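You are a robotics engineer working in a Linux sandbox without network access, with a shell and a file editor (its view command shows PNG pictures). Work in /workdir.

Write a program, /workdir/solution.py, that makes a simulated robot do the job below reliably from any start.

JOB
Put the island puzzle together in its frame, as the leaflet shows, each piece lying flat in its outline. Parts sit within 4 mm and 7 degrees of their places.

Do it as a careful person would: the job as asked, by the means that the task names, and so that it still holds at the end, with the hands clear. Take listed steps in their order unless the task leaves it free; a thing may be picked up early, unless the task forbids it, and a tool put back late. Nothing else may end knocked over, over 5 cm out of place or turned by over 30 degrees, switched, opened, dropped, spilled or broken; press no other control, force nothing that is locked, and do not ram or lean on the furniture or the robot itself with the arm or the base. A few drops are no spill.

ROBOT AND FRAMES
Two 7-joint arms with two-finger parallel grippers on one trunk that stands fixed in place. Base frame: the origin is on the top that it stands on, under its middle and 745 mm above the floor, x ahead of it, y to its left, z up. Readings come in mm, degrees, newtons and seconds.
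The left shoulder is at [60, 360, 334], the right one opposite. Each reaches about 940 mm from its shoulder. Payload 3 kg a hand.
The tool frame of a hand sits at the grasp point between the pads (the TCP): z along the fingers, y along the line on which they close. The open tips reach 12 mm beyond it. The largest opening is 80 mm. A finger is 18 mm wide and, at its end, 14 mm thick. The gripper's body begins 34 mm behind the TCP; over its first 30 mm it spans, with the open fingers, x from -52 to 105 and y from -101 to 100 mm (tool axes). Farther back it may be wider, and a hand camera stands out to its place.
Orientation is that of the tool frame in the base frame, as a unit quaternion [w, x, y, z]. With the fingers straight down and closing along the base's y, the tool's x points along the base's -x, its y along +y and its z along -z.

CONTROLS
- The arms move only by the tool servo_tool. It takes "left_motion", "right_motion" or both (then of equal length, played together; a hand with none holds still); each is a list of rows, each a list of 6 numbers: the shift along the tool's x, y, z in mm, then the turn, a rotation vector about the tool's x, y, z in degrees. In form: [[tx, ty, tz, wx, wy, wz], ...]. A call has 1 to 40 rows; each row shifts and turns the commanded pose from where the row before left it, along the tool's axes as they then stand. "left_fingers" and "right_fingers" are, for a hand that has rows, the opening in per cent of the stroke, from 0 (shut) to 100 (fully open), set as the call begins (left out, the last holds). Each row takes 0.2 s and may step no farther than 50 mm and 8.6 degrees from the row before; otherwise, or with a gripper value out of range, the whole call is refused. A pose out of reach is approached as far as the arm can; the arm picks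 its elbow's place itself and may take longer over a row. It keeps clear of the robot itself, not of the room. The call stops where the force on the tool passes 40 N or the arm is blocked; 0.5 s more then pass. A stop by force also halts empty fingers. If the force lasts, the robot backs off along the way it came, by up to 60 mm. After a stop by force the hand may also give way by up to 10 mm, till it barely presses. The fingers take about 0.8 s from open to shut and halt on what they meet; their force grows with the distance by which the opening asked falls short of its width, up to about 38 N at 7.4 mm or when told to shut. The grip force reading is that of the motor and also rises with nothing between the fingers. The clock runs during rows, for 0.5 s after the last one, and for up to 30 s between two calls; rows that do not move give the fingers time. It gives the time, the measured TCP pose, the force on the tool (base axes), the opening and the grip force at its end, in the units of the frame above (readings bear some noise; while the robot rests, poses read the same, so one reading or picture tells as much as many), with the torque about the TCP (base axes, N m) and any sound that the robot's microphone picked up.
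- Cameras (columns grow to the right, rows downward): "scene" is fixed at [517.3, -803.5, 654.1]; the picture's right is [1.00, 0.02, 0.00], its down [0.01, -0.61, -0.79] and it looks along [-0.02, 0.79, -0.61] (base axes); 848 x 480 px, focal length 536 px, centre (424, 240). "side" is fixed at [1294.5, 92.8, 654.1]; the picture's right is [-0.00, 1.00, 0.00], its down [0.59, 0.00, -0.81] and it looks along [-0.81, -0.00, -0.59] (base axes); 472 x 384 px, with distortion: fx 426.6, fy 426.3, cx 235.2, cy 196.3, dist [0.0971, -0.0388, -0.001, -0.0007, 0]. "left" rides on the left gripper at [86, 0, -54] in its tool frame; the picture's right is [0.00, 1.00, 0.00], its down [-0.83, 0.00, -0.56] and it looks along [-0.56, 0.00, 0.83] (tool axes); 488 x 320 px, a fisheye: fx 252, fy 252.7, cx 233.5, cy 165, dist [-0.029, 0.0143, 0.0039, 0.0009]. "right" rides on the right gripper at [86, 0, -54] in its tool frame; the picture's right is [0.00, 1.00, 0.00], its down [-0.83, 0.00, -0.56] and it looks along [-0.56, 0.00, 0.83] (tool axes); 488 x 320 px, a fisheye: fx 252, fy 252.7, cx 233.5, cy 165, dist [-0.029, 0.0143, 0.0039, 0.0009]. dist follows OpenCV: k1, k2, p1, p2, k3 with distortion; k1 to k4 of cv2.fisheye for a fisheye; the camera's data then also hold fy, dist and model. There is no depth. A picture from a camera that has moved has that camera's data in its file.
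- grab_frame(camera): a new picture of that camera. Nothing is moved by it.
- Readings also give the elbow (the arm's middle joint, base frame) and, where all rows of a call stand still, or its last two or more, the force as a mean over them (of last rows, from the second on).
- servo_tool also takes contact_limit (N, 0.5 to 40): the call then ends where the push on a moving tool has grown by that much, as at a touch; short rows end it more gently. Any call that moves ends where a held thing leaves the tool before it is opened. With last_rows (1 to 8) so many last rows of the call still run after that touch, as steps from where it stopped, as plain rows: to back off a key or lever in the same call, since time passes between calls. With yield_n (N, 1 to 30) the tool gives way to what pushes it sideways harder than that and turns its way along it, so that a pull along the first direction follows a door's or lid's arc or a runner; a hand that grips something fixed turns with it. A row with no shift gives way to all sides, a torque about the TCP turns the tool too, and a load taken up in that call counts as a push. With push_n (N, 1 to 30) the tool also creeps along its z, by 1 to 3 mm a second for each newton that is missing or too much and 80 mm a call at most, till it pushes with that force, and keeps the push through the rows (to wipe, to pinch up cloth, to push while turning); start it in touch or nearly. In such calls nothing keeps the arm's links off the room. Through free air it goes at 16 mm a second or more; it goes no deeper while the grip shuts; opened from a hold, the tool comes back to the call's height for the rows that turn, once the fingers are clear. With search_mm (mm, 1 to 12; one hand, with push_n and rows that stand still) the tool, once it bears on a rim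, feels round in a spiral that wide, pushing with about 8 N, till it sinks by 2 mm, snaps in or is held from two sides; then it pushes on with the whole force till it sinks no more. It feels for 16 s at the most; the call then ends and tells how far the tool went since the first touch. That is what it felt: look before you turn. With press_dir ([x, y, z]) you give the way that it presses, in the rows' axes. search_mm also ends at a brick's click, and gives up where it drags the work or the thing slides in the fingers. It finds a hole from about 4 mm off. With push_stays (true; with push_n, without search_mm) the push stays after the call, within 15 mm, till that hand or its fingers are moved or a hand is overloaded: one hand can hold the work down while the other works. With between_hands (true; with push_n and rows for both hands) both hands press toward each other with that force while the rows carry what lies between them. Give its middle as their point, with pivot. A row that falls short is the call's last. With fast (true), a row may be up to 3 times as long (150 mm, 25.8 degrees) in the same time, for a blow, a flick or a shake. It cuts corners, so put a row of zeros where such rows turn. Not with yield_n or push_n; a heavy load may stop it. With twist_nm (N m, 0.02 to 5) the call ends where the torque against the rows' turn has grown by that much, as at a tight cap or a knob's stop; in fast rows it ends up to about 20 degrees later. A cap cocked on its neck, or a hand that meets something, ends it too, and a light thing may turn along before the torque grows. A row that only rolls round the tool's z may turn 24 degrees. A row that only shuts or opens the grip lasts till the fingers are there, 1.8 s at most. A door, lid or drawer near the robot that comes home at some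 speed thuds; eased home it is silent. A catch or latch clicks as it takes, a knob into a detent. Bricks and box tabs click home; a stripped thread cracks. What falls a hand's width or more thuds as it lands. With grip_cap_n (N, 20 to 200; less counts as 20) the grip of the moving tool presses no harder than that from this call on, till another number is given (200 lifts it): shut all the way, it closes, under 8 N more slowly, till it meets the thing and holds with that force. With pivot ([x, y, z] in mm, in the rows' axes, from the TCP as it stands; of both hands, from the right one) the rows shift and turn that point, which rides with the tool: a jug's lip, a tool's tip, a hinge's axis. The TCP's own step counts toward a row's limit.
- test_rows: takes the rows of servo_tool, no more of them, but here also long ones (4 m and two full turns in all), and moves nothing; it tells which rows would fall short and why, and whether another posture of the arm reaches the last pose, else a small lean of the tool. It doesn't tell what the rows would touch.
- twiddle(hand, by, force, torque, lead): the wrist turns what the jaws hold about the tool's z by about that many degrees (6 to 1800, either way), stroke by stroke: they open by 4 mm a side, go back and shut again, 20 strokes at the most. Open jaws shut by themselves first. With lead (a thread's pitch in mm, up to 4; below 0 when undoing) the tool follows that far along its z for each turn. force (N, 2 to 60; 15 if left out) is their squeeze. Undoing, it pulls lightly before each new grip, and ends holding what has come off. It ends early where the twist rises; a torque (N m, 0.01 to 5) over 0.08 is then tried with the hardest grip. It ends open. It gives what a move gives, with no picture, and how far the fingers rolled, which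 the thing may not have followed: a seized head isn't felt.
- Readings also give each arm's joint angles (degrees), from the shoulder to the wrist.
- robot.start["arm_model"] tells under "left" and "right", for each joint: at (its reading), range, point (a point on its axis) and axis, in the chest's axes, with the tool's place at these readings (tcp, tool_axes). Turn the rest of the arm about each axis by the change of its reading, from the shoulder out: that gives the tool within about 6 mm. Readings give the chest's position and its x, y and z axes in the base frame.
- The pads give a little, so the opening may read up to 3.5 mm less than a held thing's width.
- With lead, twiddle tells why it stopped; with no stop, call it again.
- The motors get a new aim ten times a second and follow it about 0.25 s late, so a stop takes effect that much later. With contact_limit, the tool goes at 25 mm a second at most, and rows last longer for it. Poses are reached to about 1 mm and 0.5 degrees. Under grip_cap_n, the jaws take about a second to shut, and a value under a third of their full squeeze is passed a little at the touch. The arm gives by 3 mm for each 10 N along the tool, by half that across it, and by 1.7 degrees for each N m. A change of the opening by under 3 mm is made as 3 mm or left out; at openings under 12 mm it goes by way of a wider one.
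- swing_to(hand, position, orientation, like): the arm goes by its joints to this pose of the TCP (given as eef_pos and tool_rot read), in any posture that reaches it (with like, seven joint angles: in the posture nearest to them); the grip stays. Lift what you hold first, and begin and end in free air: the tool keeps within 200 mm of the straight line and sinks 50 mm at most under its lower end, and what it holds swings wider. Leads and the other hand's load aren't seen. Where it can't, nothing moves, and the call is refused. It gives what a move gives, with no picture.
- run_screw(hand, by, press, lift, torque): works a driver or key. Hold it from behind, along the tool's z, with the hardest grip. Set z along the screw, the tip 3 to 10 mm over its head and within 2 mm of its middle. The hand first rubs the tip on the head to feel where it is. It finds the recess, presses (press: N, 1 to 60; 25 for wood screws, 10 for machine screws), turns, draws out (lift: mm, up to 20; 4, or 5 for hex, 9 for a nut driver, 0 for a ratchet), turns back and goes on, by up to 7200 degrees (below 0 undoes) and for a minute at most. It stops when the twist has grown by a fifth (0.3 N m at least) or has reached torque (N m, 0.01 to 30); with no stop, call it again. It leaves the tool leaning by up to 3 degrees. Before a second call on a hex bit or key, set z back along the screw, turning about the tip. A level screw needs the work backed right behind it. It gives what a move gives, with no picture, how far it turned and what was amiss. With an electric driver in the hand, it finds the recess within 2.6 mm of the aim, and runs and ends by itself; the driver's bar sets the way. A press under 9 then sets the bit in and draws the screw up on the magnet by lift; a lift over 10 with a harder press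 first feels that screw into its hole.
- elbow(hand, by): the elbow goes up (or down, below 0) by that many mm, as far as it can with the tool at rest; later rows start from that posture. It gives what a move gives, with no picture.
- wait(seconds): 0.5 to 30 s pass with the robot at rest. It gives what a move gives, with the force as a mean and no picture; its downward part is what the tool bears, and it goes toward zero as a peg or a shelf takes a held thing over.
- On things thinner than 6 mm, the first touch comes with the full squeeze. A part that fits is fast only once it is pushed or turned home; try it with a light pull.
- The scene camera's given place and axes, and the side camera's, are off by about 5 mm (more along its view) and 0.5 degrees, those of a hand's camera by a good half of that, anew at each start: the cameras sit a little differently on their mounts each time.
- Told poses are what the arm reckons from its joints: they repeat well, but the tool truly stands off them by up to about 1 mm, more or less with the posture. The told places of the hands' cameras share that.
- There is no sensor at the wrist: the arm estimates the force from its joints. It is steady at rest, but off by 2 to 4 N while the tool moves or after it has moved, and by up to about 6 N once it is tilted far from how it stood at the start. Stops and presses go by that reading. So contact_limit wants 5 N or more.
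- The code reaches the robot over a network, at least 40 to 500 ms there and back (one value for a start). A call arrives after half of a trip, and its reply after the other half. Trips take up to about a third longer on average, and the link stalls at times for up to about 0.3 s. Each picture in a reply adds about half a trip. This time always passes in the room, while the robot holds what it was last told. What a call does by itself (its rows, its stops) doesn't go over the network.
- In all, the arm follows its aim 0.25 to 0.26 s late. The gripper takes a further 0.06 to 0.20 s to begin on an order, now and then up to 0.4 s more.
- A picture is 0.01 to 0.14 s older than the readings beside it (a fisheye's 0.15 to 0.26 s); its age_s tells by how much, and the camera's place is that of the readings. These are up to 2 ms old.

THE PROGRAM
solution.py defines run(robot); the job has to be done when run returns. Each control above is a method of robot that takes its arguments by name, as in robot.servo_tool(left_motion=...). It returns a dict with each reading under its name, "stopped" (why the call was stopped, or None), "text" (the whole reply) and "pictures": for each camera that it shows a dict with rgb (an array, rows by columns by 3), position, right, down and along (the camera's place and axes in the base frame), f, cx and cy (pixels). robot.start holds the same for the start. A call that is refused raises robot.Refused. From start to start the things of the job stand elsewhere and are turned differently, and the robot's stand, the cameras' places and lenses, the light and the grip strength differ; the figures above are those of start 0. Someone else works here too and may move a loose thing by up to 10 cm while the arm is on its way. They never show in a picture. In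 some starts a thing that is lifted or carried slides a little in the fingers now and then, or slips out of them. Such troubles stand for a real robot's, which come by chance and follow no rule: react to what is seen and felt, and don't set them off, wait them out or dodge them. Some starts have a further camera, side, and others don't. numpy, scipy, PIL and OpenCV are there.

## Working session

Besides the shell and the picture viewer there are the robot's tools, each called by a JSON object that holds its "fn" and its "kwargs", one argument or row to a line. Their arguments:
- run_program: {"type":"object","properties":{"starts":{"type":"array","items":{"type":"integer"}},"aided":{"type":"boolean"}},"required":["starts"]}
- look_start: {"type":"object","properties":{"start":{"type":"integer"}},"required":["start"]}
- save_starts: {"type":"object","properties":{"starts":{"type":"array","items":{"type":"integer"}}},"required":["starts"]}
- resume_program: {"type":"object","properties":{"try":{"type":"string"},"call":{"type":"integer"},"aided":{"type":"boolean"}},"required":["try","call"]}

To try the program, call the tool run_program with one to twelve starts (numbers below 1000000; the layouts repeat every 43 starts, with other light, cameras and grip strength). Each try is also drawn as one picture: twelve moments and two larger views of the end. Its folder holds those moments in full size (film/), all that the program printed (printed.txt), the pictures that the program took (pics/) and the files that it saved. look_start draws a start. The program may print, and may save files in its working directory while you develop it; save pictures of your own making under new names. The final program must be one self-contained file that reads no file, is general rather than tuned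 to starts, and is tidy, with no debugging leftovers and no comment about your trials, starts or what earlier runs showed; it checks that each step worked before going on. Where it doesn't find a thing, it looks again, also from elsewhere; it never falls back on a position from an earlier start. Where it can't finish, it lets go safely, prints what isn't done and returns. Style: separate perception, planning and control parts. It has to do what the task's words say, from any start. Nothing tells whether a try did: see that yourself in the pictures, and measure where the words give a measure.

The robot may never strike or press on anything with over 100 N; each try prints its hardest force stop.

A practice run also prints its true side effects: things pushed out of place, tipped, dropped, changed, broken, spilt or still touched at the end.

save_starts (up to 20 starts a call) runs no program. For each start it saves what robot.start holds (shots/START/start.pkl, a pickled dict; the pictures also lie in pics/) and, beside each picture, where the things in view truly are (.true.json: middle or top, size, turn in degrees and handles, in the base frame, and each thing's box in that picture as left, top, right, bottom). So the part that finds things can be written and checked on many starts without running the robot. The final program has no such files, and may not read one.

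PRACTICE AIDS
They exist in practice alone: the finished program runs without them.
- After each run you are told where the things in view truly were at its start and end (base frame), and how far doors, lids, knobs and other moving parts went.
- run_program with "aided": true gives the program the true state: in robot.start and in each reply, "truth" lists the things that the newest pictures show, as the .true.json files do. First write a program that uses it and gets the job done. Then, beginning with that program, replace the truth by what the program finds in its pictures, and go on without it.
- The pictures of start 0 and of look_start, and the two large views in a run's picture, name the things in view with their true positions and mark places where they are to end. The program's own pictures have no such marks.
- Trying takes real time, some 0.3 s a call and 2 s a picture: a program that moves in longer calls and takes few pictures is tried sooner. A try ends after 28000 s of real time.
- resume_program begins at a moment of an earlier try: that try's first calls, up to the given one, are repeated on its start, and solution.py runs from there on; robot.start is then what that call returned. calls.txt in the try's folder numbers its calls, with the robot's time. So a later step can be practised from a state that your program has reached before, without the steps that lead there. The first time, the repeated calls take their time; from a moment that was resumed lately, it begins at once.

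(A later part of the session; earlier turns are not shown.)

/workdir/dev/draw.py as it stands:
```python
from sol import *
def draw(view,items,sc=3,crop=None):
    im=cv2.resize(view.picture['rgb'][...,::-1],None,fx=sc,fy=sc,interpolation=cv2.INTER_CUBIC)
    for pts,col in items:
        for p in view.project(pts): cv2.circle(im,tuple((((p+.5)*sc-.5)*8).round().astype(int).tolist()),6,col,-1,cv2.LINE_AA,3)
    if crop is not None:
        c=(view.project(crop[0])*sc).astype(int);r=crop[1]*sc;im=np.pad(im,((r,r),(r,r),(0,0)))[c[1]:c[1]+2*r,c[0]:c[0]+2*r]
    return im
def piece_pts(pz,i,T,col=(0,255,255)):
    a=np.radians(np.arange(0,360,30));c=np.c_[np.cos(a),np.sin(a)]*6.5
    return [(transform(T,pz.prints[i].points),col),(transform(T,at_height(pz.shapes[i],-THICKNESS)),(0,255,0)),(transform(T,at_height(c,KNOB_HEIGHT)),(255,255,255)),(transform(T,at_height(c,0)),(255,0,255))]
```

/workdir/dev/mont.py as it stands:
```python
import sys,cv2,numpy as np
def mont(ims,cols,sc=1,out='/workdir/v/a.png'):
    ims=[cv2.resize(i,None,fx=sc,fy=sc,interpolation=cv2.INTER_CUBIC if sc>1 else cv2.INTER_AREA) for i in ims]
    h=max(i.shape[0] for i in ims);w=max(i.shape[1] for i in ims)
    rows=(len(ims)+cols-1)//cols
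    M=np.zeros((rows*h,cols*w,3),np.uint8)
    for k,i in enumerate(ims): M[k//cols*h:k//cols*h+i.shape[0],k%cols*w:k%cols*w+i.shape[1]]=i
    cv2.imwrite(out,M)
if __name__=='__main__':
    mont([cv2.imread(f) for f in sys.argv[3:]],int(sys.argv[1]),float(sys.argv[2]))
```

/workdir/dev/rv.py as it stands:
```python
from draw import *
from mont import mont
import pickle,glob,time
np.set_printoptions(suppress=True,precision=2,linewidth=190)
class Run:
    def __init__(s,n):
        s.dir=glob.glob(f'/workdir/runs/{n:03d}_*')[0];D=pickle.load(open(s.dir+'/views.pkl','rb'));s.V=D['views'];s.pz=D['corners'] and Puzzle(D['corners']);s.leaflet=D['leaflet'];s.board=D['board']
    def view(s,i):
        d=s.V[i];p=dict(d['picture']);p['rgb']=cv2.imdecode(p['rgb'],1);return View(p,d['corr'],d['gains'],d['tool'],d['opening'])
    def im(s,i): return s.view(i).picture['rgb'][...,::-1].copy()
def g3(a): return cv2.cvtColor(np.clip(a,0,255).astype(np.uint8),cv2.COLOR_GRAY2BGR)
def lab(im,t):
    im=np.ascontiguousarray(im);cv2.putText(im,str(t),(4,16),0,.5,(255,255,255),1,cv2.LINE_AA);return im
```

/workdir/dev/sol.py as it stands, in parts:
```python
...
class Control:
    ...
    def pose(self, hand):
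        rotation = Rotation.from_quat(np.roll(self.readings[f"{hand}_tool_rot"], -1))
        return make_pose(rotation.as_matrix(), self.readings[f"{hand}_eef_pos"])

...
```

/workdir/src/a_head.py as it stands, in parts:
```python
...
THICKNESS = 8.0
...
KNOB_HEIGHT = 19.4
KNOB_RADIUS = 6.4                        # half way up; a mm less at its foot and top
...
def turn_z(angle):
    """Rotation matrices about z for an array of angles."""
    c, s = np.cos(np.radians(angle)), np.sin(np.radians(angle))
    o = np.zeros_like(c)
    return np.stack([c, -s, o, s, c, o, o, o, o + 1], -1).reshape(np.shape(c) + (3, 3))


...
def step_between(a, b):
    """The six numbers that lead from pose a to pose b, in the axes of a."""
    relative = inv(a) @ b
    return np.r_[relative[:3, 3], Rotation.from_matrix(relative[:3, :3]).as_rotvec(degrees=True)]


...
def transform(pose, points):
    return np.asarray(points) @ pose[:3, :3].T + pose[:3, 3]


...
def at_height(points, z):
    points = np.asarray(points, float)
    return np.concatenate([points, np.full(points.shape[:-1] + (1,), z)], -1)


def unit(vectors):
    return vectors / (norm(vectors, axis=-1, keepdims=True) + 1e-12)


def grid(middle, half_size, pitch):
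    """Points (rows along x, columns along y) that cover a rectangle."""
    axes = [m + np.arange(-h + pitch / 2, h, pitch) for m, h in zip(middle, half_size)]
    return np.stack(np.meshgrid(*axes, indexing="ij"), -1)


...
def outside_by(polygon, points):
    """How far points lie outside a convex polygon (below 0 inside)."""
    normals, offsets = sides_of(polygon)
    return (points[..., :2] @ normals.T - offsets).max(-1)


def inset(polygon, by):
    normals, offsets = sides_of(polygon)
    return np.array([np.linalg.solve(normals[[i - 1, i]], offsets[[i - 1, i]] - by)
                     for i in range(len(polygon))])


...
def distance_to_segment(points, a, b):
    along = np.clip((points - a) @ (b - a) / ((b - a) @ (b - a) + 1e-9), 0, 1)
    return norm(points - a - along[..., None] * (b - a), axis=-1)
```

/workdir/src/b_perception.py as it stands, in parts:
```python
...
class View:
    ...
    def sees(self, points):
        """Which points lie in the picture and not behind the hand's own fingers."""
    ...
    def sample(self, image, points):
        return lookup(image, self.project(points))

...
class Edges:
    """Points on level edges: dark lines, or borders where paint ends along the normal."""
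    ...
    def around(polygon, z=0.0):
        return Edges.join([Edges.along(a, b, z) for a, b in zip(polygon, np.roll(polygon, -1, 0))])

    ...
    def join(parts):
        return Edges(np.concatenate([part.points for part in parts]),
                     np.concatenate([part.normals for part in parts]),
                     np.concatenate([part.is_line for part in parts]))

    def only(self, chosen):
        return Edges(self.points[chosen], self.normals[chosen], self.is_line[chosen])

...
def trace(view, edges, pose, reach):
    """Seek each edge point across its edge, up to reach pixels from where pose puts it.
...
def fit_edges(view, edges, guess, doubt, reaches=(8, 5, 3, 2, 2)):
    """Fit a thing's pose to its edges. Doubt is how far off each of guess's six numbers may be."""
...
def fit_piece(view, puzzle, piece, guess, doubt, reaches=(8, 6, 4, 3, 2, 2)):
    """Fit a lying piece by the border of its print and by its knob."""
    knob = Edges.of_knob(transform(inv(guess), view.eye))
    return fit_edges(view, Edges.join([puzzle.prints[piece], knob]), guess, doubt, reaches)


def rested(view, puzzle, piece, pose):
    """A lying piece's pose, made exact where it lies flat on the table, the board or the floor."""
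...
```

View /workdir/v/a.png

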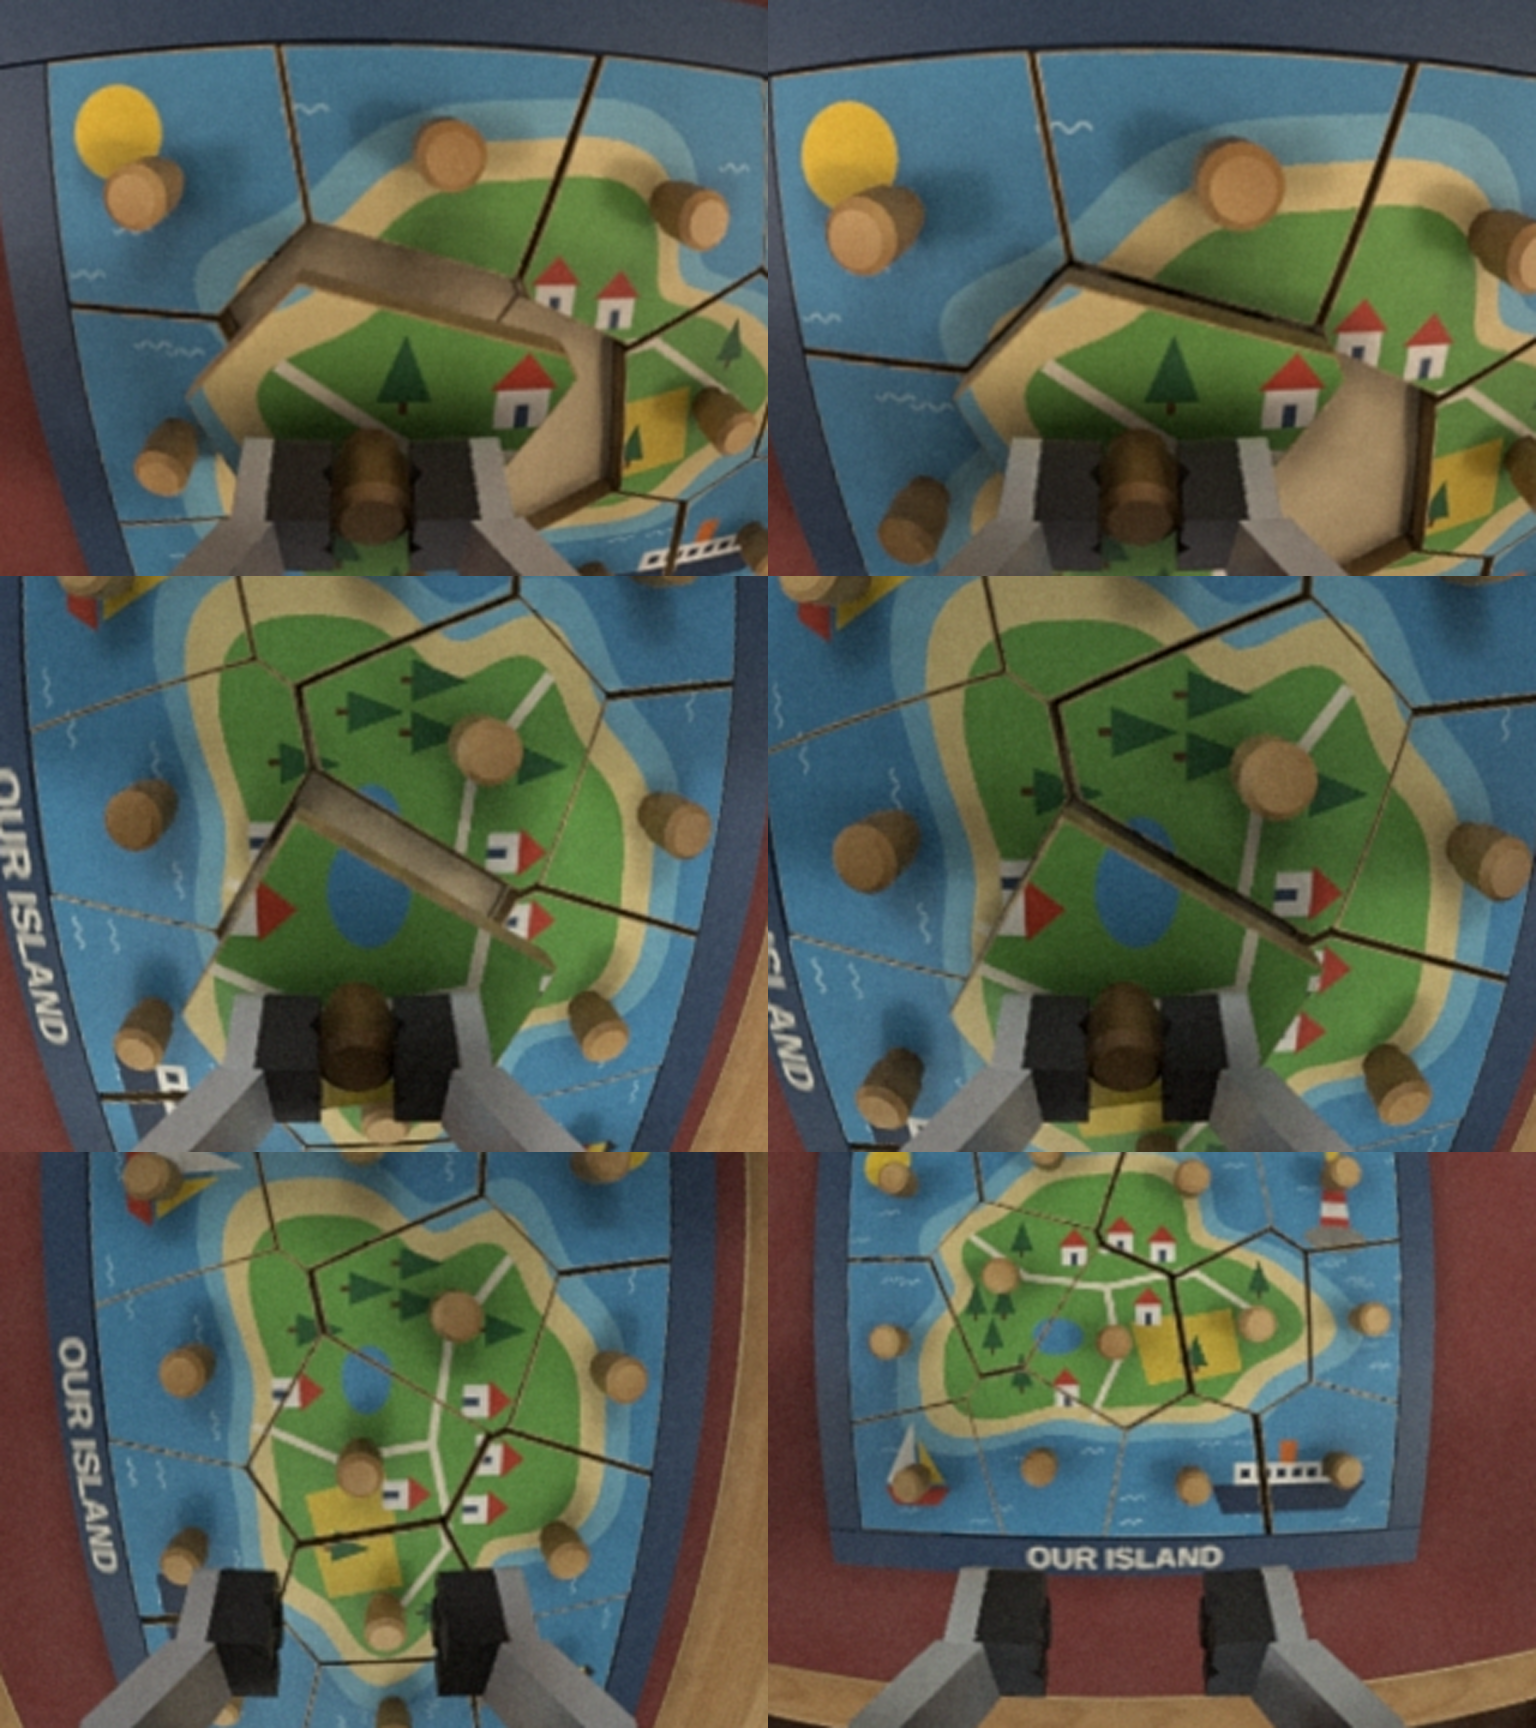

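```bash
cd /workdir/dev; export OMP_NUM_THREADS=1 OPENBLAS_NUM_THREADS=1; cat > t8.py <<'E'
from rv import *
import sys
R=Run(8);pz=R.pz;MARG=float(sys.argv[1])
pz.prints=[Edges.around(inset(s,MARG)) for s in pz.shapes]
def behind_knob(eye,points):
    top=-eye*[1,1,0]*KNOB_HEIGHT/(eye[2]-KNOB_HEIGHT)
    return distance_to_segment(points,np.zeros(3),top)<KNOB_RADIUS+3
def learn(view,shape,pose):
    points=at_height(grid((0,0),(48,48),2.0).reshape(-1,2),0.)
    points=points[(outside_by(shape,points)<-3)&~behind_knob(transform(inv(pose),view.eye),points)&view.sees(transform(pose,points))]
    ring=turn_z(np.arange(0,360,30.))[...,0]
    normals=-unit(view.sample(view.paint,transform(pose,points[:,None]+1.5*ring))@ring)
    marks=Edges(points,normals,np.zeros(len(points),bool))
    _,_,offsets,scale=trace(view,marks,pose,3)
    marks.points=points+normals*(offsets/scale)[:,None]
    marks=marks.only(abs(offsets/scale)<1)
    a,b=view.sample(view.paint/view.light,transform(pose,np.stack([marks.points-1.2*marks.normals,marks.points+1.2*marks.normals])))
    return marks.only(a-b>0.08)
marks={};ims=[];out=[]
for i,d in enumerate(R.V):
    if 'held' in d and not d['held'][2]:
        p,grip,_=d['held'];v=R.view(i-1);k=fit_piece(v,pz,p,d['loose'][p],(3,3,3,3,3,3),(4,3,2,2));P=rested(v,pz,p,k.pose)
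        marks[p]=learn(v,pz.shapes[p],P);ims.append(draw(v,[(transform(P,marks[p].points),(255,255,255))],2,(P[:3,3],80)))
        print(p,'z free',round(k.pose[2,3],2),round(k.support,2),len(marks[p].points))
        for j in range(i,i+3):
            v=R.view(j);g=v.tool@inv(grip);eye=transform(inv(g),v.eye);e=pz.prints[p]
            near=((eye-e.points)*e.normals).sum(1)/eye[2]*THICKNESS>1.0
            e=Edges.join([e.only(near|(j==i)),marks[p].only(~behind_knob(eye,marks[p].points))])
            if j==i: g=fit_edges(v,e,g,(1,1,.3,1,1,4)).pose;grip=inv(g)@v.tool
            s=fit_edges(v,e,g,(.01,)*6,(2,));k=fit_edges(v,e,g,(3,3,2,3,3,8),(8,5,3,2,2))
            dd=np.r_[(inv(v.tool)@(k.pose-g))[:3,3],step_between(g,k.pose)[3:]];out.append(dd)
            print('   ',j,(inv(v.tool)@g)[:3,3],round(s.support,2),round(k.support,2),dd,round(k.seen*len(e.points)))
out=np.array(out).reshape(-1,3,6);print(out.mean(0));print(out.std(0))
mont(ims,5);pickle.dump({p:(m.points,m.normals) for p,m in marks.items()},open('marks.pkl','wb'))
E
python t8.py 0.2
```

```text
1 z free 17.1 0.9 24
    44 [-4.11  0.2  16.64] 0.92 0.92 [-0.02  0.    0.03  0.02 -0.01  0.  ] 73
    45 [-4.11  0.2  16.64] 0.79 0.95 [-0.1  -0.11  0.84  1.87 -0.03 -0.09] 39
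    46 [-4.11  0.2  16.64] 0.81 0.96 [-0.16  0.05  0.55  2.05  0.46 -0.23] 39
2 z free 17.03 0.92 25
    49 [-4.39  0.27 16.93] 0.95 0.95 [-0.01 -0.    0.01  0.09  0.04  0.05] 66
    50 [-4.39  0.27 16.93] 0.48 0.97 [-0.24  0.07 -0.13  0.    0.05 -0.01] 31
    51 [-4.39  0.27 16.93] 0.96 0.97 [-0.03  0.01 -0.02 -0.    0.01  0.05] 31
0 z free 17.15 0.87 54
    54 [-3.88  0.57 17.3 ] 0.89 0.89 [ 0.    0.01  0.   -0.    0.17 -0.02] 97
    55 [-3.88  0.57 17.3 ] 0.4 0.75 [-0.42 -0.46  0.32  1.39  1.3  -0.47] 57
    56 [-3.88  0.57 17.3 ] 0.44 0.76 [-0.03 -0.44  0.16  2.26  1.42 -0.36] 57
4 z free 17.78 0.92 48
    59 [-3.45  0.25 16.77] 0.85 0.86 [ 0.1  -0.01 -0.13 -0.05 -0.14  0.02] 103
    60 [-3.45  0.25 16.77] 0.71 0.81 [-1.39  0.    1.36 -0.43  0.1   0.08] 63
    61 [-3.45  0.25 16.77] 0.55 0.86 [-1.34 -0.21  0.99 -0.02  0.24 -0.14] 64
8 z free 17.44 0.91 38
    64 [-3.84  0.32 16.75] 0.94 0.94 [ 0.07 -0.01 -0.09  0.07  0.1  -0.05] 55
    65 [-3.84  0.32 16.75] 0.47 0.97 [-0.22 -0.12 -0.11  0.01  0.04 -0.04] 21
    66 [-3.84  0.32 16.75] 0.17 0.96 [-0.35 -0.19 -0.17  0.02  0.07 -0.1 ] 21
11 z free 17.11 0.92 47
    69 [-3.79  0.47 16.56] 0.92 0.92 [ 0.08  0.01 -0.09  0.14 -0.05  0.03] 72
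    70 [-3.79  0.47 16.56] 0.39 0.97 [-0.15  0.39 -0.25 -0.29  0.04  0.29] 22
    71 [-3.79  0.47 16.56] 0.62 0.98 [-0.23 -0.16 -0.23 -0.12  0.07  0.24] 21
12 z free 17.56 0.92 8
    74 [-3.11  0.13 16.94] 0.83 0.83 [ 0.02  0.01 -0.02 -0.01 -0.06  0.  ] 57
    75 [-3.11  0.13 16.94] 0.78 0.96 [ 0.1   0.11  0.05 -0.    0.01 -0.06] 27
    76 [-3.11  0.13 16.94] 0.79 0.95 [0.1  0.11 0.05 0.   0.01 0.02] 27
10 z free 17.18 0.84 37
    79 [-3.57  0.13 17.17] 0.95 0.95 [ 0.03 -0.01 -0.03 -0.   -0.02 -0.01] 85
    80 [-3.57  0.13 17.17] 0.9 0.93 [-0.11  0.02  0.07  0.2   0.39 -0.13] 46
    81 [-3.57  0.13 17.17] 0.59 0.92 [-0.31  0.19 -0.08 -0.36  0.    0.08] 46
5 z free 17.31 0.88 25
    84 [-4.1   0.28 16.72] 0.81 0.84 [-0.11 -0.06  0.05 -1.05 -0.4  -0.3 ] 51
    85 [-4.1   0.28 16.72] 0.91 0.96 [ 0.1   0.09 -0.15 -0.02  0.22  0.1 ] 27
    86 [-4.1   0.28 16.72] 0.94 0.96 [ 0.18  0.19 -0.09 -0.06  0.37  0.15] 27
7 z free 17.52 0.93 63
    89 [-3.93  0.44 17.19] 0.94 0.94 [ 0.03 -0.01 -0.04 -0.02 -0.05  0.01] 87
    90 [-3.93  0.44 17.19] 0.57 0.94 [-0.49 -0.57  0.37 -0.46  0.03  0.18] 40
    91 [-3.93  0.44 17.19] 0.6 0.94 [-0.62 -0.3   0.4  -0.59  0.55  0.04] 40
9 z free 16.16 0.87 126
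    143 [-3.8   0.12 16.7 ] 0.88 0.88 [ 0.01 -0.   -0.02 -0.08 -0.   -0.02] 109
    144 [-3.8   0.12 16.7 ] 0.52 0.82 [-0.18  0.49 -0.32  0.04  0.32 -0.16] 80
    145 [-3.8   0.12 16.7 ] 0.57 0.83 [-0.23  0.34 -0.44 -0.    0.05  0.01] 78
3 z free 17.75 0.89 92
    148 [-4.66  0.11 16.8 ] 0.88 0.88 [-0.04 -0.    0.04 -0.04 -0.14  0.08] 100
    149 [-4.66  0.11 16.8 ] 0.45 0.7 [-0.    0.11  0.69  0.94 -1.31  0.56] 83
    150 [-4.66  0.11 16.8 ] 0.47 0.65 [-0.19  0.37  0.79  1.37 -1.49  0.72] 82
6 z free 17.75 0.91 102
    153 [-3.86 -0.02 17.35] 0.89 0.89 [ 0.07  0.   -0.08 -0.03  0.11 -0.02] 77
    154 [-3.86 -0.02 17.35] 0.71 0.85 [-0.13 -0.04  0.18  1.06  0.84  0.13] 42
    155 [-3.86 -0.02 17.35] 0.7 0.87 [-0.16  0.21  0.01  0.87  0.72  0.23] 42
[[ 0.02 -0.01 -0.03 -0.07 -0.03 -0.02]
 [-0.25 -0.    0.22  0.33  0.15  0.03]
 [-0.26  0.01  0.15  0.42  0.19  0.06]]
[[0.05 0.02 0.05 0.29 0.14 0.09]
 [0.37 0.28 0.47 0.71 0.56 0.24]
 [0.37 0.24 0.4  0.89 0.62 0.25]]
```

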